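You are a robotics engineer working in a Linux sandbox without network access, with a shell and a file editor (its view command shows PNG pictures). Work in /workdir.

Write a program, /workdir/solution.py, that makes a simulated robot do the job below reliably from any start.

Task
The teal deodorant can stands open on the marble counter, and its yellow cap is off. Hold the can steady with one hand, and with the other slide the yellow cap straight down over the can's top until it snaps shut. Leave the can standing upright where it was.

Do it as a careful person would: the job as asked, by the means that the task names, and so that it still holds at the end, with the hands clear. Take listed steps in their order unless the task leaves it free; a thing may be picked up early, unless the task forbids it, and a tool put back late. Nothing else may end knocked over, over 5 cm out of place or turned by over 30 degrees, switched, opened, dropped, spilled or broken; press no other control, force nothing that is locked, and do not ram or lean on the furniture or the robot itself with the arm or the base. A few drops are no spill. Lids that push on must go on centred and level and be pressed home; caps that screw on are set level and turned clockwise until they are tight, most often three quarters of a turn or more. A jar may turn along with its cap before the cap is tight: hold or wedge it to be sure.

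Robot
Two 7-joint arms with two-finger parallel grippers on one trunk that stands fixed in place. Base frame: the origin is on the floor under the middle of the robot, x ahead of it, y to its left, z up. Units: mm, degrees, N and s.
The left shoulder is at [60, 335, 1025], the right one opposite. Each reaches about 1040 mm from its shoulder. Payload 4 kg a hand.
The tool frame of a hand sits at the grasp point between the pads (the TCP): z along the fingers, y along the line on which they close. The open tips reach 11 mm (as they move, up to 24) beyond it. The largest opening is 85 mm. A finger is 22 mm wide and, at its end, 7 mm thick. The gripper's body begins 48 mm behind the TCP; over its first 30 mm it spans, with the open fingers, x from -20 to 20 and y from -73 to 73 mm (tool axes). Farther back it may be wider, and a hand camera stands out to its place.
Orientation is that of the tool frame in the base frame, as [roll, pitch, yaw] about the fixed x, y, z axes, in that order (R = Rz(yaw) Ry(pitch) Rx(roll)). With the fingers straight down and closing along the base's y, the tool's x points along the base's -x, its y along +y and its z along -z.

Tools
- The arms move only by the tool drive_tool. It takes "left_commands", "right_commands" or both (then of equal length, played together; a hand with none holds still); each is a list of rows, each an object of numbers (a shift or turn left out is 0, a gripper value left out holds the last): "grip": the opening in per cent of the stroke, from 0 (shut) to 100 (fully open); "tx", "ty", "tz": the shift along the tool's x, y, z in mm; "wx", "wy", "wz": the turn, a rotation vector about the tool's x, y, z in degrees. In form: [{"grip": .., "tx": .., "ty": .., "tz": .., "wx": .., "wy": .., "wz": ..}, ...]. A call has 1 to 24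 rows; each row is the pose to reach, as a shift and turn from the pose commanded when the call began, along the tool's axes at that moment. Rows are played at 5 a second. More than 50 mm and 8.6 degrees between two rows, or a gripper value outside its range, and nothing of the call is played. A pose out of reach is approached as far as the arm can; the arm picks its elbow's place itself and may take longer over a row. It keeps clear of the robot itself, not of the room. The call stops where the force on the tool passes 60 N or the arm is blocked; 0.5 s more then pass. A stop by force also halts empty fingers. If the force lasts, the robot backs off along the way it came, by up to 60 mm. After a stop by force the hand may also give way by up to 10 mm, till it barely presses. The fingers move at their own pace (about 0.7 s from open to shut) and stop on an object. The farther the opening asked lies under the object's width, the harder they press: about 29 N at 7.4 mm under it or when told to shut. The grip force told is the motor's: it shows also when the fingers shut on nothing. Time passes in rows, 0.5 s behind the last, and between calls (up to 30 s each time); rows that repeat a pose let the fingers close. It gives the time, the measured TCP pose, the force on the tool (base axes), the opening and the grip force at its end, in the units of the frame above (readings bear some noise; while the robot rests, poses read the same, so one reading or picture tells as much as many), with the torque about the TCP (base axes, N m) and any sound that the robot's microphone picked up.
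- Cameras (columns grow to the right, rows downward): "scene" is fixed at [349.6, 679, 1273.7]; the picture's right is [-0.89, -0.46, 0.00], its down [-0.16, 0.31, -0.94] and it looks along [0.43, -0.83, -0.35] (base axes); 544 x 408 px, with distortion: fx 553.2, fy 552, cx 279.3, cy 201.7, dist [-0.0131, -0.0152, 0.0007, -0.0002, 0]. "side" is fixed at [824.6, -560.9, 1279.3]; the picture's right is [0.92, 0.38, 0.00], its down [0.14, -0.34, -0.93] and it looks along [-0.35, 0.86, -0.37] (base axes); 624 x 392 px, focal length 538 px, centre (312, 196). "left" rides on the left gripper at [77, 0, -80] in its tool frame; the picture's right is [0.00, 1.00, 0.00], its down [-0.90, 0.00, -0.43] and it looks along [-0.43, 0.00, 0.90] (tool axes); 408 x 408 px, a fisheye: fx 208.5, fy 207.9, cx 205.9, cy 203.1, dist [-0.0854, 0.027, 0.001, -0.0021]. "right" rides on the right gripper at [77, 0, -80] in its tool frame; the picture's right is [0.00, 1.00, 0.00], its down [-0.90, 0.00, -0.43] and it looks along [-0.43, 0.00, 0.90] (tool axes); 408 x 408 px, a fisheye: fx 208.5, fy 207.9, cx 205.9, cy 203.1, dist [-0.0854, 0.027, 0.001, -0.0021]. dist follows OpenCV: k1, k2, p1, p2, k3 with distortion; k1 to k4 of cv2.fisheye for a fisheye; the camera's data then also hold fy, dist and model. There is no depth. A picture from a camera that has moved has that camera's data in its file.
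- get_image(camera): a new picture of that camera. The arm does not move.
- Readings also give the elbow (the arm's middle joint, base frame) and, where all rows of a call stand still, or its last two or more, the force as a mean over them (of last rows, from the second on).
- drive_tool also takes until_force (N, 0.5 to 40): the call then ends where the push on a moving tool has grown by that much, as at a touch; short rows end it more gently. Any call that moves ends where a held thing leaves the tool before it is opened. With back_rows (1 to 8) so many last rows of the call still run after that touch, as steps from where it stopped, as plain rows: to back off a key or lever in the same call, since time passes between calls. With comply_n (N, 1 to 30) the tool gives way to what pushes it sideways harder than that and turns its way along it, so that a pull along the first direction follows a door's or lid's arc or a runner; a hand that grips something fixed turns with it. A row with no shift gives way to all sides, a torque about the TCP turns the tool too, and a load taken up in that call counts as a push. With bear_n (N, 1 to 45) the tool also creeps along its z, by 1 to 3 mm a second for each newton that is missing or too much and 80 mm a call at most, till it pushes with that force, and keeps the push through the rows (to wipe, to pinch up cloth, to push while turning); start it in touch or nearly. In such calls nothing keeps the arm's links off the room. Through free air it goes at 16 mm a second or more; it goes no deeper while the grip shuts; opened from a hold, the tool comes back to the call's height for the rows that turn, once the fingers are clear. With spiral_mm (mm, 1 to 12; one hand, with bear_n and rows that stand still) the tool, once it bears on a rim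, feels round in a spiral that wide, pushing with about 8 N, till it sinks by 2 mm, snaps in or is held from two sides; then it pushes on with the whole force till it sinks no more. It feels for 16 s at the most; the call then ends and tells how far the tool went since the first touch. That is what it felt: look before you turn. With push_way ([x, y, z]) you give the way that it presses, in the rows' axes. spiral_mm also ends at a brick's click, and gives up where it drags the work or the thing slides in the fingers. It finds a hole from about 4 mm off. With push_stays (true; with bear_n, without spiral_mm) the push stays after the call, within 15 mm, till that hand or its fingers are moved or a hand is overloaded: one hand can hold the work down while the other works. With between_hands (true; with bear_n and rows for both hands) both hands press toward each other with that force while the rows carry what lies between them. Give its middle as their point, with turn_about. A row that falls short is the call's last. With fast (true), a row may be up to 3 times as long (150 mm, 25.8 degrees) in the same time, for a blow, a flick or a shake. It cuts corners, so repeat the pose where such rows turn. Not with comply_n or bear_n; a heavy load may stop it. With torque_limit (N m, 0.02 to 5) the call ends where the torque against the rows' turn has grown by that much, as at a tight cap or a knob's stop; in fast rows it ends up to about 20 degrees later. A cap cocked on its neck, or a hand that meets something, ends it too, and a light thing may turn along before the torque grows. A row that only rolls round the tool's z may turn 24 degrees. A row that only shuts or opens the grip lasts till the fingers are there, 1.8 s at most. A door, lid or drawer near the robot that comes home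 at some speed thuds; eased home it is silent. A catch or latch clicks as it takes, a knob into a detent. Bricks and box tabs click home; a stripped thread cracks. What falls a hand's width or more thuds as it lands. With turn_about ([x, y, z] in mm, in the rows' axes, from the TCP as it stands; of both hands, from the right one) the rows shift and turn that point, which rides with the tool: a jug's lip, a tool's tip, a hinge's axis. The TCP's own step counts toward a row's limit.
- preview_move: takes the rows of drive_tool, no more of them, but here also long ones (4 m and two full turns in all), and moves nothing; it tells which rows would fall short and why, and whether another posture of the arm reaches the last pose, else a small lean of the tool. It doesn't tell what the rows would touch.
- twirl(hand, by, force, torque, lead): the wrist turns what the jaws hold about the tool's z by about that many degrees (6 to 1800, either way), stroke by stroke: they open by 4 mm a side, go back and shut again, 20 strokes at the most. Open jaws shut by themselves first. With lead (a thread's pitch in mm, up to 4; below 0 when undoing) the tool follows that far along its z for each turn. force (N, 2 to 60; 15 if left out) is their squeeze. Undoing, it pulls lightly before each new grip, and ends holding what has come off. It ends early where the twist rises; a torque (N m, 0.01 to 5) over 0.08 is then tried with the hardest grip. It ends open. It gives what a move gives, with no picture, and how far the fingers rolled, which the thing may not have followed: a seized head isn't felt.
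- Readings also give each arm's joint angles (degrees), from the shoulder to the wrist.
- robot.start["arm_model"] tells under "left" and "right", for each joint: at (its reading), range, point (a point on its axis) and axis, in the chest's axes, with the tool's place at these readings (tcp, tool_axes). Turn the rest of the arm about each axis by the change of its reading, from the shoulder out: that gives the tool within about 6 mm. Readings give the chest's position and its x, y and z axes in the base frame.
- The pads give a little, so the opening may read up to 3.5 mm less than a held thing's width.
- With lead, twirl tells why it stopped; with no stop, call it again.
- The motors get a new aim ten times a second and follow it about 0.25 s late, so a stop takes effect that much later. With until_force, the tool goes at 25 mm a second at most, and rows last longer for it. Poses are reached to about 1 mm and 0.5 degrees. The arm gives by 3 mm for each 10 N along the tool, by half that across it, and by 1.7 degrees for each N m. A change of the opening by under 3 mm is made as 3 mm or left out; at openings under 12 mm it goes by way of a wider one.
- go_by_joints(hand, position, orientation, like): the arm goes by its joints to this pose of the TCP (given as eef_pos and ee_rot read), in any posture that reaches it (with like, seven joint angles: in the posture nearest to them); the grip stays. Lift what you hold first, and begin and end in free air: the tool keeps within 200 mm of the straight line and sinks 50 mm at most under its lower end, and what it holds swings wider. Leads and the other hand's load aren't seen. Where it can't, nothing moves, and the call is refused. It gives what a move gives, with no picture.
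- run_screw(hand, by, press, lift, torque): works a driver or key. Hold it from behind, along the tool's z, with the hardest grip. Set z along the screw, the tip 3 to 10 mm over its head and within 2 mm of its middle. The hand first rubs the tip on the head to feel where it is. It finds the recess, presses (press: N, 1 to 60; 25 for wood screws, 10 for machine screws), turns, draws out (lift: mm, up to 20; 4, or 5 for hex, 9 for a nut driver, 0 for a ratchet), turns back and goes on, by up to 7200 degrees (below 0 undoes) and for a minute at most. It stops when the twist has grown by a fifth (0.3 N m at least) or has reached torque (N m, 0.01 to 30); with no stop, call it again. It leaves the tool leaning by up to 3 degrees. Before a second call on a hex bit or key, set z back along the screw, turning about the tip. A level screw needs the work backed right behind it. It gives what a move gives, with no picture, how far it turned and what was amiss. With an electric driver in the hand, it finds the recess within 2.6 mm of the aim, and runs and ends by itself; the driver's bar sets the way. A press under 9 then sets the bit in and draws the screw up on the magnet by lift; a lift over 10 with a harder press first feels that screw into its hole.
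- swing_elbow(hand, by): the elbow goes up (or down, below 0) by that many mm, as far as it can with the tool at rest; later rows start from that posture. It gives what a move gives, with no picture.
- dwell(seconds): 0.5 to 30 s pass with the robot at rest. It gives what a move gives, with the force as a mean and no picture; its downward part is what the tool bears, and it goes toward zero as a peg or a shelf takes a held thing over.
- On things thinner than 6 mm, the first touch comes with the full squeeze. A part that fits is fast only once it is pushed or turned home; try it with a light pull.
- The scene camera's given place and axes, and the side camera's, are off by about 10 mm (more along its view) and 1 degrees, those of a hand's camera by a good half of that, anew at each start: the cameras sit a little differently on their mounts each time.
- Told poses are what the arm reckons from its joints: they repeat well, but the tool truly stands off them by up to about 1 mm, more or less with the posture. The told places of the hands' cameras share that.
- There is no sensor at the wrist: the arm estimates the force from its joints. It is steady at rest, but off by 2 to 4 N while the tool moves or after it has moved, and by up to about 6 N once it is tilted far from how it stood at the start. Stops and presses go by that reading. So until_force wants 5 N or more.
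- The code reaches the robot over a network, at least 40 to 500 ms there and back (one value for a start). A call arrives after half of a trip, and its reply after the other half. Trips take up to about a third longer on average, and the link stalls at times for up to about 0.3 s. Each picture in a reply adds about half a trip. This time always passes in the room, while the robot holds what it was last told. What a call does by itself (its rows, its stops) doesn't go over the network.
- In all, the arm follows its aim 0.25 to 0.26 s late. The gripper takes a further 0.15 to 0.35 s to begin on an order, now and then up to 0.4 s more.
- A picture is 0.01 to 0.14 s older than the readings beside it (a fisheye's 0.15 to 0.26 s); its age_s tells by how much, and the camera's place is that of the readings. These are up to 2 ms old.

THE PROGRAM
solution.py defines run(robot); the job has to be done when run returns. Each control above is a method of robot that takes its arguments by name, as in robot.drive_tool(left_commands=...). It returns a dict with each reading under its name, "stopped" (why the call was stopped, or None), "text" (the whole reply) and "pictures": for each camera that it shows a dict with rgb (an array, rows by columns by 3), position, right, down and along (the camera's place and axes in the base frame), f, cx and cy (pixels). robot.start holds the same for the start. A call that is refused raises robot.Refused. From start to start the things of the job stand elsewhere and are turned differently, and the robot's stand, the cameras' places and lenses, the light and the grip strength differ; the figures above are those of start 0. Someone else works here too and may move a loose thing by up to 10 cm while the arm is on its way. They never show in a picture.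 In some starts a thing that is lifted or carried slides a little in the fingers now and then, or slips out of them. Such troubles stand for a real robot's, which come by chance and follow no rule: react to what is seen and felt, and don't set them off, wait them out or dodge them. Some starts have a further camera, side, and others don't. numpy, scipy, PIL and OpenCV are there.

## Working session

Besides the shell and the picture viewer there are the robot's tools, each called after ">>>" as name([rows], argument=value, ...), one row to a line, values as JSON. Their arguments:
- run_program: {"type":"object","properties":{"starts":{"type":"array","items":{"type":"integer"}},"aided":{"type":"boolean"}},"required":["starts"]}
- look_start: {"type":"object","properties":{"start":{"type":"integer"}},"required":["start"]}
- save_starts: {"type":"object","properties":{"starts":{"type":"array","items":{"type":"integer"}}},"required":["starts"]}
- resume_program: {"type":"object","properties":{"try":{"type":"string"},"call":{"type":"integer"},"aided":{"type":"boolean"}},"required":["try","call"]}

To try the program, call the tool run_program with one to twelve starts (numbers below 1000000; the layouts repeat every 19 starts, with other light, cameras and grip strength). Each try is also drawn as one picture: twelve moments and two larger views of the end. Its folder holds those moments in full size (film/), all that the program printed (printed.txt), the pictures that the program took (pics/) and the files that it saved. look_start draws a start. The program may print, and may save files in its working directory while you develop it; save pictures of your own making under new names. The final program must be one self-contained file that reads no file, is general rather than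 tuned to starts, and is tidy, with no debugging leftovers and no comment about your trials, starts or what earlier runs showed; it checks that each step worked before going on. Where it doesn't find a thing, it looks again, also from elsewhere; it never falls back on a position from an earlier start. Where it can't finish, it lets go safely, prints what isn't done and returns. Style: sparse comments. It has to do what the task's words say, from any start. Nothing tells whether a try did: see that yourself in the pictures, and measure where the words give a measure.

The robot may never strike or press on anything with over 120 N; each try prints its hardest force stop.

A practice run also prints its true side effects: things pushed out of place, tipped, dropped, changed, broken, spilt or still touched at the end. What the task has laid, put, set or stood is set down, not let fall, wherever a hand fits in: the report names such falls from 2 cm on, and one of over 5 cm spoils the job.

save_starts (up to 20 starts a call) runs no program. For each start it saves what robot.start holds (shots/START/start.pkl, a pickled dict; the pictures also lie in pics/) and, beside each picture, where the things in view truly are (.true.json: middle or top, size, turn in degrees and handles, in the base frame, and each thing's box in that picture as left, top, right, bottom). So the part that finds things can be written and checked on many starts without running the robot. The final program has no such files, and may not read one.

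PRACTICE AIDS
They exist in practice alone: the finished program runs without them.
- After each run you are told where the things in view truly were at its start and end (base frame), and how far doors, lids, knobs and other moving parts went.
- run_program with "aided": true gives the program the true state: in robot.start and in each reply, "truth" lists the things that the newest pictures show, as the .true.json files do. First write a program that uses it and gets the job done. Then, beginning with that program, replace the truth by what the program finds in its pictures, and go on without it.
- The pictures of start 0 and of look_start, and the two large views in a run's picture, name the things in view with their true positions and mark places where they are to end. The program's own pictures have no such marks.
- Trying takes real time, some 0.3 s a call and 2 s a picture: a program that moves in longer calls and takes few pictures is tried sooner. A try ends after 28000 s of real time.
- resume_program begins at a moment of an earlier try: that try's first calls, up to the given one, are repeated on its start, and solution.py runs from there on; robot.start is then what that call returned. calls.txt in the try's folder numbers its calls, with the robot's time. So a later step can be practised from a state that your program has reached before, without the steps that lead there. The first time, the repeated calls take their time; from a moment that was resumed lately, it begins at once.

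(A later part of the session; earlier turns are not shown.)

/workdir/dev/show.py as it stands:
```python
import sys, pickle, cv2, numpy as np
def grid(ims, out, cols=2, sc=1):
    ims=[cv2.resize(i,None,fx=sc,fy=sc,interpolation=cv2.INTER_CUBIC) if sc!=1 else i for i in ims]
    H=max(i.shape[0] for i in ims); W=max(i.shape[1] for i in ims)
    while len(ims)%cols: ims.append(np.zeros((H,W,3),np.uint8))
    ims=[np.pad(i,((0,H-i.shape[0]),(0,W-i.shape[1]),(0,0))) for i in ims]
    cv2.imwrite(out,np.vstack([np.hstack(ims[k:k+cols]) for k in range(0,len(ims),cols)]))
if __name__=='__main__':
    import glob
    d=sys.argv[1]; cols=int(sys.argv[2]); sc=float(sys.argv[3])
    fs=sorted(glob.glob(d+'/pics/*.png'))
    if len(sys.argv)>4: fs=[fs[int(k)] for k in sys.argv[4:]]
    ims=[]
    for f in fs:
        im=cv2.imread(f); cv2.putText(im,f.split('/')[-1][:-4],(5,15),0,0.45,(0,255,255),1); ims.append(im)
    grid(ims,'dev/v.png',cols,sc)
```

```bash
cd /workdir && ls dev && wc -l dev/vision.py dev/motion.py && cat dev/mk.sh && cat dev/motion.py
```

```text
ba.py
e1.py
e2.py
e3.py
e4.py
e5.py
kin.py
lib0.py
logger.py
m0.png
m12.png
m15.png
m18.png
m3.png
m6.png
m9.png
mh.png
mk.sh
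mont.py
mont2.py
motion.py
motion_v1.py
ms.png
show.py
summ.py
t1.py
t2.py
t3.py
t4.py
t5.py
t6.py
t7.py
t8.py
tr.py
trace.py
util.py
v.png
vision.py
vision_old.py
  324 dev/vision.py
  451 dev/motion.py
  775 total
#!/bin/bash
cd /workdir/dev; if [ "$1" = final ]; then cat vision.py motion.py > ../solution.py; else cat vision.py motion.py logger.py > ../solution.py; fi


# ---------------------------------------------------------------- hands

WRIST = 309.0  # from the TCP back to the wrist's centre
STROKE = 85.0
CLEAR = COUNTER + 210.0  # at this height a hand, with the cap in it, passes over the can
CAP_GRASP, CAP_DIP = 27.0, 22.0
CAN_GRASP, CAN_DIP = 58.0, 5.0
SPREAD = 92.0  # between the headings of the two hands at the can
SQUEEZE = 34.0
HELD_GAP = (40.0, 52.0)
LOOKOUTS = ((540.0, 330.0, 1060.0, -40.0, 20.0), (600.0, 190.0, 1110.0, -12.0, 38.0), (620.0, 400.0, 1090.0, -20.0, 32.0))


class Trouble(Exception):
    """A step has not worked."""


class DeadEnd(Trouble):
    """Trying again would not help."""


def frame(heading, dip, roll=0.0):
    """Tool axes with the fingers towards heading and dip degrees below level, the camera on top."""
    level = np.array([[0.0, 0.0, 1.0], [0.0, -1.0, 0.0], [1.0, 0.0, 0.0]])
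    return Rotation.from_euler("ZYX", [heading, dip, roll], degrees=True).as_matrix() @ level


def ahead(heading):
    return frame(heading, 0.0)[:, 2]


def hover(place, heading):
    """A pose behind and above a place, from which the hand sees it and comes down to it."""
    return place * FLAT - 150 * ahead(heading) + CLEAR * UP, frame(heading, CAP_DIP)


class Hand:
    def __init__(self, job, name):
        self.job, self.name = job, name
        self.side = 1 if name == "left" else -1
        self.shoulder = np.array([60.0, 335.0 * self.side, 1025.0])
        self.offset = np.zeros(3)
        self.white = None

    def reading(self, key):
        return np.array(self.job.readings[f"{self.name}_{key}"], float)

    @property
    def position(self):
        return self.reading("eef_pos")

    @property
    def axes(self):
        return Rotation.from_euler("xyz", self.reading("ee_rot"), degrees=True).as_matrix()

    @property
    def holds(self):
        return HELD_GAP[0] < self.reading("finger_gap") < HELD_GAP[1]

    def drive(self, rows):
        return self.job.call("drive_tool", **{f"{self.name}_commands": rows})

    def rows_to(self, position, axes, step):
        shift = (position - self.position) @ self.axes
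        twist = Rotation.from_matrix(self.axes.T @ axes).as_rotvec(degrees=True)
        count = min(24, int(1.6 * max(np.linalg.norm(shift) / step, np.linalg.norm(twist) / 7.0)) + 1)
        parts = (1 - np.cos(np.pi * np.arange(1, count + 1) / count)) / 2
        return [dict(zip(("tx", "ty", "tz", "wx", "wy", "wz"), map(float, np.r_[shift, twist] * part)))
                for part in parts]

    def go(self, position, axes, step):
        return self.drive(self.rows_to(position, axes, step))

    def move(self, position, axes=None, step=40.0):
        """Go in a straight line through free air."""
        axes = self.axes if axes is None else axes
        for _ in range(3):
            reply = self.go(position, axes, step)
            off = np.linalg.norm(self.position - position)
            if off < 1.5 and Rotation.from_matrix(self.axes.T @ axes).magnitude() < 0.015:
                return
            if reply["stopped"]:
                break
        if reply["stopped"] or off > 4:
            raise Trouble(f"the {self.name} hand fell {off:.0f} mm short ({reply['stopped']})")

    def rise(self):
        if self.position[2] < CLEAR - 5:
            self.move(self.position * FLAT + CLEAR * UP)

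    def grip(self, opening):
        self.drive([{"grip": 100.0 * opening / STROKE}] * 3)

    def withdraw(self, position, axes):
        """Let go, rise straight up and go to this pose with open fingers."""
        if self.reading("finger_gap") < 63:
            self.grip(68.0)
        self.rise()
        self.move(position, axes)
        if self.reading("finger_gap") < STROKE - 5:
            self.grip(STROKE)

    def picture(self):
        return self.job.robot.get_image(camera=self.name)["pictures"][self.name]

    def look(self):
        return View(self.picture(), self.axes @ self.offset, self.white)

    def lookout(self, number=0):
        x, y, z, heading, dip = LOOKOUTS[number]
        return np.array([x, y * self.side, z]), frame(heading * self.side, dip)

    def unfold(self):
        """Swing from the start's posture to the lookout, the camera on top."""
        midway = np.array([680.0, 430.0 * self.side, 1125.0]), frame(16.0 * self.side, 35.0, 108.0 * self.side)
        for (position, axes), like in ((midway, [-10, 15, -5, 104, 48, 15, 55]),
                                       (self.lookout(), [-40, 19, -5, 126, 93, -63, -42])):
            orientation = Rotation.from_matrix(axes).as_euler("xyz", degrees=True)
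            try:
                self.job.call("go_by_joints", hand=self.name, position=position.tolist(),
                              orientation=orientation.tolist(), like=like)
            except self.job.robot.Refused:
                print("refused", self.name, like)
                continue
        self.move(*self.lookout())

    def calibrate(self, earlier):
        picture = self.picture()
        self.white = View(picture).white
        offset = camera_offset([earlier, picture], self.position, self.axes)
        print(self.name, "camera", offset)
        if offset is not None:
            self.offset = offset

    def strain(self, position, heading, dip):
        """How ill a pose suits this arm; from about 10 on it is out of reach."""
        wrist = position - WRIST * frame(heading, dip)[:, 2]
        reach = np.linalg.norm(wrist - self.shoulder)
        natural = np.degrees(np.arctan2(*(position - self.shoulder)[1::-1]))
        outward = abs(wrist[1] - 150 * ahead(heading)[1])
        return ((max(reach - 620, 0) / 55) ** 4 + (max(outward - 500, 0) / 60) ** 2
                + ((heading - natural) / 50) ** 2 + (max(abs(heading) - 50, 0) / 20) ** 2)


def footprint(place, heading, half_width=75.0):
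    """Points that cover, seen from above, a hand that has come to place along heading."""
    back = np.r_[-20:60:10, 60:450:25]
    side = np.interp(back, (-20, 5, 40), (half_width - 23, half_width - 19, half_width)) * np.linspace(-1, 1, 7)[:, None]
    return (place - back[:, None] * ahead(heading) + side[..., None] * ahead(heading + 90)).reshape(-1, 3)[:, :2]


def plan_pick(hand, cap, obstacles):
    """The cost and the heading of the best way for this hand to take the cap, clear of these points."""
    return min((hand.strain(cap + CAP_GRASP * UP, heading, CAP_DIP)
                + (max(36 - cdist(footprint(cap, heading), obstacles).min(), 0) / 10) ** 3, heading)
               for heading in range(-85, 86, 5))


def plan_meeting(capper, holder, can):
    """The cost and the two headings of the best way for the hands to meet at the can."""
    headings = [(-capper.side * angle, capper.side * (SPREAD - angle)) for angle in range(0, 91, 3)]
    return min((capper.strain(can * FLAT + CLEAR * UP, over, CAP_DIP)
                + holder.strain(can + CAN_GRASP * UP, beside, CAN_DIP), over, beside) for over, beside in headings)


# ---------------------------------------------------------------- the job

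class Job:
    def __init__(self, robot):
        self.robot, self.readings = robot, robot.start
        self.hands = self.holder, self.capper = Hand(self, "left"), Hand(self, "right")
        self.can = self.cap = None
        self.over = self.beside = self.pick = 0.0  # headings: capper at the can, holder at the can, capper at the cap
        self.held = False
        self.carried = None  # the cap's rim and axes in the capper's tool frame
        self.watched = None  # the rim as the capper's own camera saw it
        self.seated = self.snapped = False

    def call(self, control, **arguments):
        self.readings = getattr(self.robot, control)(**arguments)
        self.snapped |= any(line.startswith("heard") and "snap" in line for line in self.readings["text"].splitlines())
        return self.readings

    # looking

    def search(self):
        self.can = self.cap = None
        for number in range(len(LOOKOUTS)):
            for hand in self.hands:
                hand.move(*hand.lookout(number))
            views = [hand.look() for hand in self.hands]
            can, cap = find_can(views), find_cap(views)
            print("search", can, cap)
            self.can, self.cap = self.can if can is None else can, self.cap if cap is None else cap
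            if self.can is not None and self.cap is not None:
                return
        raise DeadEnd("the can isn't in sight" if self.can is None else "the cap isn't in sight")

    def unmoved(self, wanted):
        """Look with both hands; tells whether the things that stand free are still where they were."""
        views = [hand.look() for hand in self.hands]
        same = True
        for name, find, free in (("can", find_can, not self.held), ("cap", find_cap, not self.carried)):
            place = find(views) if free else None
            print(name, place)
            if place is not None:
                same &= np.linalg.norm(place - getattr(self, name)) < 15
                setattr(self, name, place)
            elif name == wanted:
                raise Trouble(f"the {name} has gone out of sight")
        return same

    # taking hold

    def obstacles(self, beside=None):
        can = (self.can + rings([(CAN_RADIUS, 0.0)], 16))[:, :2]
        return can if beside is None else np.vstack([can, footprint(self.can, beside, 62.0)])

    def choose_roles(self):
        """Settle which hand does what; tells whether the can may be held while the cap is taken."""
        plans = []
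        for capper, holder in (self.hands[::-1], self.hands):
            cost, over, beside = plan_meeting(capper, holder, self.can)
            for can_first in (True, False):
                pick = plan_pick(capper, self.cap, self.obstacles(beside if can_first else None))[0]
                plans.append((cost + pick + 0.3 * (capper.side > 0) + 1.0 * (not can_first), capper, holder, over, beside, can_first))
        cost, self.capper, self.holder, self.over, self.beside, can_first = min(plans, key=lambda plan: plan[0])
        print("roles", self.capper.name, can_first, round(cost, 1))
        return can_first

    def close_in(self, hand, name, height, axes):
        """Come to the thing along the fingers, looking on the way; draws back if something has been moved."""
        for back in (100.0, 50.0, 0.0):
            if not self.unmoved(name):
                hand.rise()
                return False
            hand.move(getattr(self, name) + height * UP - back * axes[:, 2], axes, 15.0 + back / 5)
        return True

    def hold_can(self):
        capper, holder = self.capper, self.holder
        for _ in range(4):
            cost, self.over, self.beside = plan_meeting(capper, holder, self.can)
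            print("meet", self.over, self.beside, round(cost, 1))
            if self.carried:
                self.bring_cap()
            else:
                capper.move(*hover(self.can, self.over))
            holder.move(*hover(self.can, self.beside))
            if self.close_in(holder, "can", CAN_GRASP, frame(self.beside, CAN_DIP)):
                break
        else:
            raise Trouble("the can doesn't stay in place")
        if fit_can(holder.look(), self.can, 4.0, lowest=50.0)[1] < 0.3:
            raise Trouble("the can isn't between the fingers")
        holder.grip(SQUEEZE)
        if not holder.holds:
            raise Trouble("the fingers have missed the can")
        self.held = True
        sightings = [(view, *fit_can(view, self.can, 4.0, lowest=50.0)) for view in (holder.look(), capper.look())]
        print("held", [(s[1], round(s[2], 2)) for s in sightings])
        if min(share for _, _, share in sightings) < 0.3:
            raise Trouble("the can doesn't stand upright in the fingers")
        self.can = merge([sighting[:2] for sighting in sightings])
        holder.offset = holder.offset + (self.can - sightings[0][1]) @ holder.axes

    def take_cap(self):
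        capper = self.capper
        for _ in range(4):
            cost, self.pick = plan_pick(capper, self.cap, self.obstacles(self.beside if self.held else None))
            print("pick", self.pick, round(cost, 1))
            if cost > (14 if self.held else 24):
                raise Trouble("the hand has no room to take the cap")
            capper.move(*hover(self.cap, self.pick))
            if self.close_in(capper, "cap", CAP_GRASP, frame(self.pick, CAP_DIP)):
                break
        else:
            raise Trouble("the cap doesn't stay in place")
        self.carried = (-CAP_GRASP * UP) @ capper.axes, capper.axes.T @ turn(np.radians(self.pick) * UP)
        if np.linalg.norm(self.watch_cap() - self.carried[0]) > 8:
            raise Trouble("the cap isn't between the fingers")
        capper.grip(SQUEEZE)
        if not capper.holds:
            raise Trouble("the fingers have missed the cap")
        self.watched = self.watch_cap()

    # carrying

    def cap_pose(self):
        rim, axes = self.carried
        return self.capper.position + self.capper.axes @ rim, self.capper.axes @ axes

    def tool_for(self, rim, heading):
        """The tool's pose that has the carried cap level with its rim here."""
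        axes = turn(np.radians(heading) * UP) @ self.carried[1].T
        return rim - axes @ self.carried[0], axes

    def watch_cap(self):
        """Where the carrying hand's camera sees the cap's rim, in the tool frame."""
        rim, _, share = fit_loose_cap(self.capper.look(), *self.cap_pose(), 0.0, lowest=35.0)
        print("watch", (rim - self.cap_pose()[0]) @ self.cap_pose()[1], round(share, 2), "gap", self.capper.reading("finger_gap"))
        if share < 0.35:
            raise Trouble("the cap isn't where the fingers should have it")
        return (rim - self.capper.position) @ self.capper.axes

    def check_cap(self):
        """Make sure that the cap is still in the fingers, and follow it if it has slid."""
        if not self.capper.holds:
            raise Trouble("the cap has slipped out of the fingers")
        seen = self.watch_cap()
        slide = (seen - self.watched) * (1, 0, 1)
        if np.linalg.norm(slide) > 3:
            print("SLIDE", slide)
            self.carried, self.watched = (self.carried[0] + slide, self.carried[1]), seen

    def carry(self, place, heading):
        """Carry the cap to just over this place on the counter, low if nothing is in the way."""
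        rim, axes = self.cap_pose()
        now = np.degrees(np.arctan2(axes[1, 0], axes[0, 0]))
        swept = np.vstack([footprint(rim + part * (place - rim), now + part * (heading - now), 62.0)
                           for part in np.linspace(0, 1, 12)])
        free = cdist(swept, self.obstacles(self.beside if self.held else None)).min() > 15
        height = max(COUNTER + (25.0 if free else CAN_HEIGHT + 30), rim[2])
        print("carry", free)
        for point, way in ((rim, now), (place, heading)):
            self.capper.move(*self.tool_for(point * FLAT + height * UP, way), 30.0)

    def bring_cap(self):
        self.carry(self.can - 100 * ahead(self.over), self.over)

    def sight_cap(self):
        """Measure the cap against the can with the holding hand's camera; gives its offset and its tilt."""
        self.check_cap()
        view = self.holder.look()
        rim, axes, share = fit_loose_cap(view, *self.cap_pose(), 0.15, highest=16.0)
        print("rim", rim - self.can, axes[:, 2] * 57.3, round(share, 2))
        if share < 0.35:
            raise Trouble("the cap's rim isn't in sight over the can")
        in_tool = (rim - self.capper.position) @ self.capper.axes * (1, 0.5, 1)  # the pads centre the cap
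        self.carried = in_tool, self.capper.axes.T @ axes
        rim, axes = self.cap_pose()
        return rim - self.can, np.degrees(np.arccos(min(axes[2, 2], 1.0)))

    def lower_cap(self):
        capper = self.capper
        capper.move(*self.tool_for(self.can + (CAN_HEIGHT + 16) * UP - 65 * ahead(self.over), self.over), 30.0)
        self.check_cap()
        for height in (CAN_HEIGHT + 16, CAN_HEIGHT + 2, SEAT + 22, SEAT + 12, SEAT + 4):
            for _ in range(3):
                self.capper.go(*self.tool_for(self.can + height * UP, self.over), 18.0 if height > CAN_HEIGHT else 6.0)
                off, tilt = self.sight_cap()
                if np.linalg.norm(off[:2]) < 2.5 and abs(off[2] - height) < 3 and tilt < 3.5:
                    break
            else:
                raise Trouble("the cap doesn't go straight over the can")
        self.seated = True

    # pressing

    def press(self, limit, travel):
        """Push straight down in small steps till the snap, the force limit or the end of the travel."""
        capper = self.capper
        start, idle, told = capper.position[2], capper.reading("contact_force")[2], 0.0
        while not self.snapped and told < travel + 2 * limit:
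            capper.go(capper.position - 3 * UP, capper.axes, 5.0)
            told += 3
            force = capper.reading("contact_force")[2] - idle
            print("press", told, round(start - capper.position[2], 1), round(force, 1), self.snapped)
            if force > limit or start - capper.position[2] > travel:
                break
        capper.go(capper.position + (told - (start - capper.position[2])) * UP, capper.axes, 5.0)

    def press_from_above(self):
        """Press the cap's top with the shut fingertips."""
        capper = self.capper
        axes = frame(self.over, CAP_DIP)
        above = self.can + (SEAT + CAP_HEIGHT + 10) * UP - axes @ (-11.0, 0.0, 22.0)
        capper.grip(0.0)
        capper.move(above * FLAT + CLEAR * UP, axes)
        capper.move(above, axes, 10.0)
        self.press(38.0, 18.0)
        capper.rise()

    # letting go

    def release_cap(self):
        """Leave the cap on the can if it is seated there, else stand it where it was taken."""
        capper = self.capper
        if self.carried and capper.holds and not self.seated:
            if np.linalg.norm((capper.position - self.can)[:2]) < 40:
                capper.rise()
            self.carry(self.cap, self.pick)
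            position, axes = self.tool_for(self.cap + UP, self.pick)
            capper.move(np.maximum(position, (-np.inf, -np.inf, COUNTER + CAP_GRASP - 3)), axes, 20.0)
        self.carried = None
        capper.withdraw(*hover(self.can, self.over))

    def let_go(self):
        self.release_cap()
        if self.holder.position[2] < CLEAR - 20:
            self.holder.withdraw(*hover(self.can, self.beside))
        self.held = False

    def looks_shut(self):
        fits = [fit_outline(view, cap_shape(view), self.can + SEAT * UP, np.eye(3), (4, 4, 4, 0.05, 0.05, 0))
                for view in (self.capper.look(), self.holder.look())]
        print("end", [(rim - self.can, axes[:, 2] * 57.3, round(share, 2)) for rim, axes, share in fits])
        return any(share > 0.6 and np.linalg.norm(rim - self.can - SEAT * UP) < 7 and axes[2, 2] > 0.99
                   for rim, axes, share in fits)

    def attempt(self):
        self.seated = self.snapped = False
        self.search()
        if self.choose_roles():
            self.hold_can()
            self.take_cap()
            self.bring_cap()
        else:
            self.take_cap()
            self.hold_can()
        self.lower_cap()
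        self.press(24.0, 11.0)
        if not self.snapped:
            self.release_cap()
            self.press_from_above()
        self.let_go()
        if not self.looks_shut():
            raise Trouble("the cap doesn't sit on the can")

    def work(self):
        for hand in self.hands:
            hand.unfold()
        for hand in self.hands:
            hand.calibrate(self.robot.start["pictures"][hand.name])
        for _ in range(5):
            try:
                self.attempt()
                return "Done: the cap has snapped shut." if self.snapped else "Not sure: the cap is on, but no snap was heard."
            except DeadEnd as trouble:
                return f"Not done: {trouble}."
            except Trouble as trouble:
                print(f"Starting over: {trouble}.")
                if self.can is not None:
                    self.let_go()
        return "Not done: the cap isn't on the can."


def run(robot):
    print(Job(robot).work())
```

```bash
cd /workdir && cat dev/vision.py
```

```text
"""Hold the deodorant can with one hand and snap its cap on with the other."""
import cv2
import numpy as np
from scipy import ndimage
from scipy.spatial.distance import cdist
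from scipy.spatial.transform import Rotation

UP = np.array([0.0, 0.0, 1.0])
FLAT = np.array([1.0, 1.0, 0.0])

COUNTER = 800.0
MARBLE = np.float32([1.48, 1.36, 1.0])
WORK_X = (480.0, 1000.0)
WORK_Y = (-520.0, 520.0)

# Shapes are (radius, height) profiles over the can's foot and the cap's rim.
CAN_RADIUS = 22.6
CAN_HEIGHT = 154.0
CAN_PROFILE = ((CAN_RADIUS, 2.5), (CAN_RADIUS, 120.5), (15.8, 141.5))
LABEL_TOP = 117.5
PALE_PANEL = (12.0, 106.0)
CAP_RADIUS = 23.0
CAP_HEIGHT = 43.0
CAP_PROFILE = ((CAP_RADIUS, 0.0), (CAP_RADIUS, 38.5), (22.4, 40.7), (20.9, 42.4), (18.7, CAP_HEIGHT))
SEAT = 122.5


def unit(v):
    return v / np.linalg.norm(v, axis=-1, keepdims=True)


def turn(rotvec):
    return Rotation.from_rotvec(rotvec).as_matrix()


def ramp(value, zero, one):
    return np.clip((value - zero) / (one - zero), 0.0, 1.0)


def rings(profile, count=72):
    angle = np.linspace(0, 2 * np.pi, count, endpoint=False)
    return np.vstack([np.c_[r * np.cos(angle), r * np.sin(angle), np.full(count, z)] for r, z in profile])


def counter_grid(x_range, y_range, step):
    x, y = np.meshgrid(np.arange(*x_range, step), np.arange(*y_range, step), indexing="ij")
    return np.stack([x, y, np.full(x.shape, COUNTER)], axis=-1)


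# ---------------------------------------------------------------- pictures

class View:
    """A fisheye picture of a hand camera, with colours measured against the counter's."""

    def __init__(self, picture, shift=0.0, white=None):
        rgb = picture["rgb"].astype(np.float32)
        self.rgb = np.where(rgb > 251, np.maximum(rgb, rgb[..., 2:] * MARBLE), rgb)  # undoes overexposure
        self.position = np.asarray(picture["position"], float) + shift
        self.axes = np.array([picture[key] for key in ("right", "down", "along")], float)
        self.focal = np.array([picture["f"], picture.get("fy", picture["f"])])
        self.centre = np.array([picture["cx"], picture["cy"]])
        self.dist = np.asarray(picture["dist"], float)[:4]
        self.white = self.counter_colour() if white is None else white
        self.colour = cv2.GaussianBlur(self.rgb, (0, 0), 0.7) / self.white
        r, g, b = np.moveaxis(self.colour + 0.03, 2, 0)
        light, tint = self.colour.mean(2), np.abs(np.log(r / g))
        self.yellow = ramp(b / g, 0.68, 0.5) * ramp(r / g, 1.9, 1.65) * ramp(r / g, 0.78, 0.9) * ramp(g, 0.08, 0.14)
        self.teal = ramp(r / g, 0.92, 0.7) * ramp(b / g, 0.85, 1.0) * ramp(b / g, 1.9, 1.6)
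        self.dark = ramp(light, 0.68, 0.42)
        self.grey = ramp(tint, 0.18, 0.08) * ramp(light, 0.95, 0.72) * ramp(light, 0.15, 0.3)
        self.bare = ramp(tint, 0.15, 0.06) * ramp(light, 0.45, 0.65)

    def counter_colour(self):
        pixels = self.project(counter_grid((600, 820), (-400, 400), 10.0).reshape(-1, 3))
        u, v = np.rint(pixels[self.inside(pixels)]).astype(int).T
        colours = self.rgb[v, u]
        light = colours.sum(1)
        return np.median(colours[light >= np.median(light)], axis=0).astype(np.float32)

    def bend(self, angle):
        return angle * np.polyval([*self.dist[::-1], 1.0], angle ** 2)

    def project(self, points):
        p = (points - self.position) @ self.axes.T
        across = np.maximum(np.hypot(p[..., 0], p[..., 1]), 1e-6)
        angle = np.minimum(np.arctan2(across, p[..., 2]), 1.5)
        return p[..., :2] * (self.bend(angle) / across)[..., None] * self.focal + self.centre

    def on_level(self, pixel, height):
        """The point at this height that the pixel shows."""
        p = (np.asarray(pixel) - self.centre) / self.focal
        across = max(np.hypot(*p), 1e-6)
        table = np.linspace(0, 1.5, 200)
        angle = np.interp(across, self.bend(table), table)
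        ray = np.r_[p / across * np.sin(angle), np.cos(angle)] @ self.axes
        return self.position + ray * (height - self.position[2]) / min(ray[2], -1e-3)

    def inside(self, pixels, margin=3):
        size = np.array(self.rgb.shape[1::-1])
        in_circle = np.linalg.norm((pixels - self.centre) / self.focal, axis=-1) < 1.02
        return in_circle & (pixels >= margin).all(-1) & (pixels < size - margin).all(-1)

    def mean(self, image, points):
        pixels = self.project(points)
        return (sample(image, pixels) * self.inside(pixels)).mean(-1)


def sample(image, pixels):
    if image.ndim == 3:
        return np.stack([sample(image[..., k], pixels) for k in range(3)], axis=-1)
    return ndimage.map_coordinates(image, [pixels[..., 1], pixels[..., 0]], order=1, mode="nearest")


def outline(points, eye, spacing):
    """Points along the outline of a convex body seen from eye, each with the outline's direction."""
    ahead = unit(points.mean(0) - eye)
    side = unit(np.cross(ahead, np.eye(3)[np.argmin(np.abs(ahead))]))
    rays = points - eye
    flat = np.c_[rays @ side, rays @ np.cross(ahead, side)] / (rays @ ahead)[:, None]
    hull = points[cv2.convexHull(1000 * flat.astype(np.float32), returnPoints=False).ravel()]
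    hull = np.vstack([hull, hull[:1]])
    steps = np.diff(hull, axis=0)
    length = np.r_[0, np.cumsum(np.linalg.norm(steps, axis=1))]
    at = np.arange(0, length[-1], spacing)
    edge = np.searchsorted(length, at, side="right") - 1
    along = unit(steps[edge])
    return hull[edge] + (at - length[edge])[:, None] * along, along


def find_edges(view, inner, points, along, reach):
    """Near each outline point, the steepest change of colour that has the map inner on its inside."""
    pixels = view.project(points)
    tangent = unit(view.project(points + 0.5 * along) - pixels)
    normal = np.c_[tangent[:, 1], -tangent[:, 0]]
    offsets = np.arange(-reach - 3, reach + 3.01, 0.5)
    line = pixels[:, None] + offsets[:, None] * normal[:, None]
    colour = sum(sample(view.colour, line + k * tangent[:, None]) for k in (-1, 0, 1)) / 3
    step = np.linalg.norm(colour[:, 3:-7] - colour[:, 7:-3], axis=2)
    before, peak, after = step[:, :-2], step[:, 1:-1], step[:, 2:]
    kind = sample(inner, line)
    score = peak * ((peak >= before) & (peak > after)) * ramp(kind[:, 1:-11] - kind[:, 11:-1], -0.15, 0.35)
    offsets = offsets[6:-6]
    best = np.argmax(np.sqrt(score) * (1 - 0.4 * (offsets / reach) ** 2), axis=1)
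    before, peak, after, score = (a[np.arange(len(best)), best] for a in (before, peak, after, score))
    fine = np.clip(0.25 * (after - before) / np.maximum(2 * peak - before - after, 1e-6), -0.5, 0.5)
    found = pixels + (offsets[best] + fine)[:, None] * normal
    return found, normal, ramp(score, 0.03, 0.14) * view.inside(found)


def fit_outline(view, shape, origin, axes, freedom, reaches=(8, 6, 4, 3, 2, 2)):
    """Move a body till its outline lies on the picture's edges.

    shape(eye) gives (inner map, points, directions) for each part of the outline; freedom is the
    expected error of the shift (mm) and the turn (radians). Both are in the body's axes.
    Returns the origin, the axes and the share of the outline that has found its edge.
    """
    freedom = np.asarray(freedom, float)
    change = np.zeros(6)

    def place(c):
        return origin + axes @ (c[:3] * freedom[:3]), axes @ turn(c[3:] * freedom[3:])

    for reach in reaches:
        at, frame = place(change)
        parts = [(points, *find_edges(view, inner, at + points @ frame.T, along @ frame.T, reach))
                 for inner, points, along in shape((view.position - at) @ frame) if len(points)]
        points, found, normal, trust = map(np.concatenate, zip(*parts))
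        seen = view.inside(found)
        if seen.sum() < 10:
            return origin, axes, 0.0

        def misfit(c):
            at, frame = place(c)
            return ((view.project(at + points @ frame.T) - found) * normal).sum(1)

        for _ in range(4):
            error = misfit(change)
            slope = np.stack([(misfit(change + 1e-3 * e) - error) / 1e-3 for e in np.eye(6)], axis=1)
            weight = 0.4 * trust / (1 + (error / (0.35 * reach)) ** 2) ** 2
            change -= np.linalg.solve(slope.T * weight @ slope + np.eye(6), slope.T @ (weight * error) + change)
    return (*place(change), ((np.abs(misfit(change)) < 1.2) & (trust > 0.3))[seen].mean())


def can_shape(view, lowest=-np.inf, highest=np.inf):
    """The can's outline, without the stretch where its label may be as pale as the counter."""
    body = rings(CAN_PROFILE)
    label = rings([(CAN_RADIUS, LABEL_TOP)], 60)

    def shape(eye):
        points, along = outline(body, eye, 1.5)
        z = points[:, 2]
        foot = (z > lowest) & (z < PALE_PANEL[0])
        band = (z > PALE_PANEL[1]) & (z <= LABEL_TOP)
        shoulder = (z > LABEL_TOP) & (z < highest)
        near = label[label[:, :2] @ eye[:2] > 1.5 * CAN_RADIUS ** 2]
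        return [(view.dark, points[foot | shoulder], along[foot | shoulder]),
                (view.teal, np.r_[points[band], near], np.r_[along[band], unit(np.cross(UP, near))])]
    return shape


def cap_shape(view, lowest=-np.inf, highest=np.inf):
    body = rings(CAP_PROFILE)

    def shape(eye):
        points, along = outline(body, eye, 1.5)
        keep = (points[:, 2] > lowest) & (points[:, 2] < highest)
        return [(view.yellow, points[keep], along[keep])]
    return shape


def camera_offset(pictures, position, axes):
    """How far the camera sits off its told place (tool axes), from the open fingertips in its pictures.

    position and axes are the tool's at the last picture.
    """
    view = View(pictures[-1])
    light = np.max([View(picture, white=view.white).colour.mean(2) for picture in pictures], axis=0)
    view.colour = np.dstack([light] * 3) / 3
    dark = ramp(light, 0.7, 0.2)
    tips = [np.array([[x, side * y, z] for x in (-9.6, 9.6) for y in (42.5, 50.2) for z in (-26, 11)])
            for side in (1, -1)]

    def shape(eye):
        parts = []
        for tip in tips:
            points, along = outline(tip, eye, 1.0)
            free = points[:, 2] > np.where(points[:, 0] > 0, 6, -20)
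            parts.append((dark, points[free], along[free]))
        return parts

    fits = [fit_outline(view, shape, position + axes @ guess, axes, (6, 6, 8, 0, 0, 0), (16, 10, 6, 4, 3, 2))
            for guess in np.vstack([np.zeros(3), 9 * np.eye(3), -9 * np.eye(3)])]
    seen_at, _, share = max(fits, key=lambda fit: fit[2])
    return (position - seen_at) @ axes if share > 0.55 else None


def merge(sightings):
    """One place on the counter from (view, place) pairs; a view is surer across its line of sight than along it."""
    total, weighted = np.zeros((2, 2)), np.zeros(2)
    for view, place in sightings:
        distance = np.linalg.norm(place - view.position)
        along = unit((place - view.position)[:2])
        across = np.array([-along[1], along[0]])
        weight = (np.outer(along, along) / (0.5 + 0.016 * distance) ** 2
                  + np.outer(across, across) / (0.007 * distance) ** 2)
        total += weight
        weighted += weight @ place[:2]
    return np.r_[np.linalg.solve(total, weighted), COUNTER]


def can_likeness(view, feet):
    """How much the picture looks like the can standing at each of these places, from 0 to 1."""
    towards = unit((view.position - feet) * FLAT)[..., None, :]
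    across = np.cross(UP, towards)

    def mean(image, angles, heights, radius=CAN_RADIUS):
        angle, height = (a.reshape(-1, 1) for a in np.meshgrid(np.radians(angles), heights))
        return view.mean(image, feet[..., None, :] + height * UP
                         + radius * (np.cos(angle) * towards + np.sin(angle) * across))

    front = (-45, -15, 15, 45)
    foot = mean(np.maximum(view.dark, 0.7 * view.yellow), front, (7,))
    band = mean(view.teal, front, (111,))
    shoulder = mean(view.grey, (-35, 0, 35), (128, 136), 19)
    flanks = np.maximum(*(mean(view.teal, (side,), (60, 85, 111), 34) for side in (-90, 90)))
    ground = mean(np.maximum(view.bare, view.yellow), (-90, -45, 0, 45, 90), (0,), 40)
    return foot * band * shoulder * (1 - flanks) * ground ** 2


def fit_can(view, foot, spread=15.0, **part):
    foot, _, share = fit_outline(view, can_shape(view, **part), foot, np.eye(3), (spread, spread, 1.5, 0.007, 0.007, 0))
    return foot, share


def find_can(views):
    """The place of the open can, or None."""
    feet = counter_grid(WORK_X, WORK_Y, 4.0)
    maps = [can_likeness(view, feet) for view in views]
    agreed = sum(ndimage.maximum_filter(likeness, 7) + 0.1 * likeness for likeness in maps)
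    if agreed.max() < 0.35:
        return None
    near = np.linalg.norm(feet - feet.reshape(-1, 3)[agreed.argmax()], axis=-1) < 25
    sightings = []
    for view, likeness in zip(views, maps):
        likeness = (likeness * near) ** 4
        if likeness.max() > 0.2 ** 4:
            foot, share = fit_can(view, np.tensordot(likeness, feet, 2) / likeness.sum())
            if share > 0.4:
                sightings.append((view, foot))
    return merge(sightings) if sightings else None


def yellow_patches(view):
    """Yellow patches of the cap's size, as (how well it matches, place on the counter)."""
    _, _, stats, centres = cv2.connectedComponentsWithStats((view.yellow > 0.5).astype(np.uint8))
    found = []
    for area, centre in zip(stats[1:, cv2.CC_STAT_AREA], centres[1:]):
        place = view.on_level(centre, COUNTER + CAP_HEIGHT / 2) * FLAT + COUNTER * UP
        if area > 25 and WORK_X[0] < place[0] < WORK_X[1] and WORK_Y[0] < place[1] < WORK_Y[1]:
            whole = cv2.contourArea(cv2.convexHull(view.project(place + rings(CAP_PROFILE, 24)).astype(np.float32)))
            found.append((min(area / whole, whole / area), place))
    return found


def find_cap(views):
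    """The place of the cap on the counter, or None."""
    found = []
    for view in views:
        for match, place in yellow_patches(view):
            if match > 0.5:
                rim, _, share = fit_outline(view, cap_shape(view), place, np.eye(3), (15, 15, 1.5, 0.007, 0.007, 0))
                if share > 0.55:
                    found.append((match * share, view, rim))
    if not found:
        return None
    best = max(found, key=lambda f: f[0])[2]
    return merge([(view, rim) for _, view, rim in found if np.linalg.norm(rim - best) < 25])


def fit_loose_cap(view, rim, axes, tilt, **part):
    """The cap's pose near a guess, free to slide and to tip in the plane of its axes' x and z."""
    fits = [fit_outline(view, cap_shape(view, **part), rim + axes @ guess, axes, (8, 2, 8, 0.01, tilt, 0),
                        (16, 12, 8, 6, 4, 3, 2)) for guess in ((0, 0, 0), (7, 0, 0), (-7, 0, 0), (0, 0, 7), (0, 0, -7))]
    return max(fits, key=lambda fit: fit[2])
```

```bash
cd /workdir && cat dev/logger.py dev/summ.py dev/trace.py dev/tr.py dev/util.py; ls
```

```text
import pickle, inspect, builtins, traceback
np.set_printoptions(precision=1, suppress=True, linewidth=200)
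_run = run
_lines = []
def print(*a):
    _lines.append(" ".join(map(str, a)))

class _Spy:
    def __init__(s, r):
        s.r = r; s.start = r.start; s.Refused = r.Refused
        s.log = [dict(r.start, tag="start", call="start")]
    def __getattr__(s, name):
        def f(**k):
            tag = ">".join(fr.function for fr in inspect.stack(0)[1:8][::-1] if fr.function not in ("call", "drive", "picture", "<listcomp>", "run", "work", "<module>", "main"))
            r = getattr(s.r, name)(**k)
            s.log.append(dict(r, tag=tag, call=name, args=k))
            _lines.append(f"   #{len(s.log)-1} {name} {tag} {r.get('clock','')} {r.get('stopped') or ''} " + " ".join(l for l in r["text"].splitlines() if l.startswith("heard")))
            return r
        return f

def run(robot):
    spy = _Spy(robot)
    try:
        _run(spy)
    except BaseException:
        _lines.append(traceback.format_exc()); raise
    finally:
        pickle.dump(spy.log, open("log.pkl", "wb"))
        open("notes.txt", "w").write("\n".join(_lines) + "\n")
        builtins.print([l for l in _lines if not l.startswith("   #")][-1][:150])
import sys,glob,re
for d in sorted(glob.glob(f'/workdir/runs/{sys.argv[1]}_start*'),key=lambda d:int(d.split('start')[-1])):
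    L=[l.strip() for l in open(d+'/notes.txt')]
    ev=[l[:110] for l in L if re.match(r'Starting|SLIDE|refused|Not |Traceback|.*camera None',l) or (l.startswith('#') and re.search('stopped|thud',l))]
    n=sum(l.startswith('rim') for l in L); caps=[l for l in L if l.startswith('search')]
    print(d.split('start')[-1],[l for l in L if l.startswith('roles')][:1],'sights',n,'picks',sum(l.startswith('pick') for l in L),'meets',sum(l.startswith('meet') for l in L),[l[6:] for l in L if l.startswith('carry')],[l for l in L if l.startswith('press')][-1:],*['\n      '+e for e in ev])
import sys,pickle,numpy as np
from util import *
run=sys.argv[1]; a,b=int(sys.argv[2]),int(sys.argv[3])
log=pickle.load(open(f'/workdir/runs/{run}/log.pkl','rb'))
for l in open(f'/workdir/runs/{run}/notes.txt'):
    l=l.rstrip()
    if l.startswith('   #'):
        i=int(l.split()[0][1:]); d=log[i]
        if a<=i<=b:
            T={t['name']:t for t in d.get('truth',[])}
            w=l.split(); s=f"{w[0]} {w[2][-24:]} {' '.join(w[3:])}"
            if 'left_eef_pos' in d:
                h='left' if 'left_commands' in d['args'] or d['args'].get('hand')=='left' else 'right'
                s+=f" {h[0]} {d[h+'_eef_pos']} gap {d[h+'_finger_gap']}"
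            if 'lid' in T: s+=f" LID {T['lid']['centre']} tilt {T['lid'].get('tilt')}"
            print(s)
    elif a<=i<=b: print('    ',l[:150])
import sys,pickle,numpy as np
from util import *
np.set_printoptions(precision=1,suppress=True,linewidth=200)
for run in sys.argv[1:]:
    log=pickle.load(open(f'/workdir/runs/{run}/log.pkl','rb')); st=None; last=None; print('==',run)
    for i,d in enumerate(log):
        if 'left_eef_pos' in d: st=d
        T={t['name']:t for t in d.get('truth',[])}
        if d['call']=='get_image' and 'lid' in T:
            c=np.array(T['lid']['centre'])
            h=min(HANDS,key=lambda h:np.linalg.norm(tool(st,h)[0]-c)); p,R=tool(st,h)
            if np.linalg.norm(p-c)<40 and d['args']['camera']==h:
                f=R[:,2]*(1,1,0); f/=np.linalg.norm(f); l=np.cross([0,0,1],f)
                print(i,d['tag'][-32:],h,c,'fwd,left,up',np.array([(c-p)@f,(c-p)@l,(c-p)[2]]),'can',T.get('deodorant can',{}).get('centre'),{k:v for k,v in T['lid'].items() if k not in('name','centre','box','size')})
import pickle, json, glob, numpy as np, cv2, sys
sys.path.insert(0,'/workdir/dev')
from show import grid
from scipy.spatial.transform import Rotation
def tool(st,h): return np.array(st[h+'_eef_pos'],float), Rotation.from_euler('xyz',st[h+'_ee_rot'],degrees=True).as_matrix()
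def pics(run):
    """list of (index, cam, picture, readings, truth, tag)"""
    log=pickle.load(open(f'/workdir/runs/{run}/log.pkl','rb')); st=None; out=[]
    for i,d in enumerate(log):
        if 'left_eef_pos' in d: st=d
        for c,p in d.get('pictures',{}).items():
            if c in('left','right'): out.append((i,c,p,st,{t['name']:t for t in d.get('truth',[])},d.get('tag')))
    return out
def draw(view,shape,o,A,sc=3,crop=70,gain=1.0,size=None):
    im=cv2.resize(np.clip(view.rgb[...,::-1]*gain,0,255).astype(np.uint8),None,fx=sc,fy=sc,interpolation=cv2.INTER_CUBIC)
    al=[]
    for _,p,t in shape((view.position-o)@A):
        px=view.project(o+p@A.T); al.append(px)
        for u,v in px: cv2.circle(im,(int(round((u+.5)*sc-.5)),int(round((v+.5)*sc-.5))),1,(0,0,255),-1)
    al=np.vstack(al); c=(al.min(0)+al.max(0))/2
    w,h=size or (crop,crop)
    x=int(np.clip(c[0]-w,0,408-2*w)*sc); y=int(np.clip(c[1]-h,0,408-2*h)*sc)
    return im[y:y+int(2*h*sc),x:x+int(2*w*sc)].copy()
HANDS=("left","right")
dev
pics
runs
shots
solution.py
start0
```

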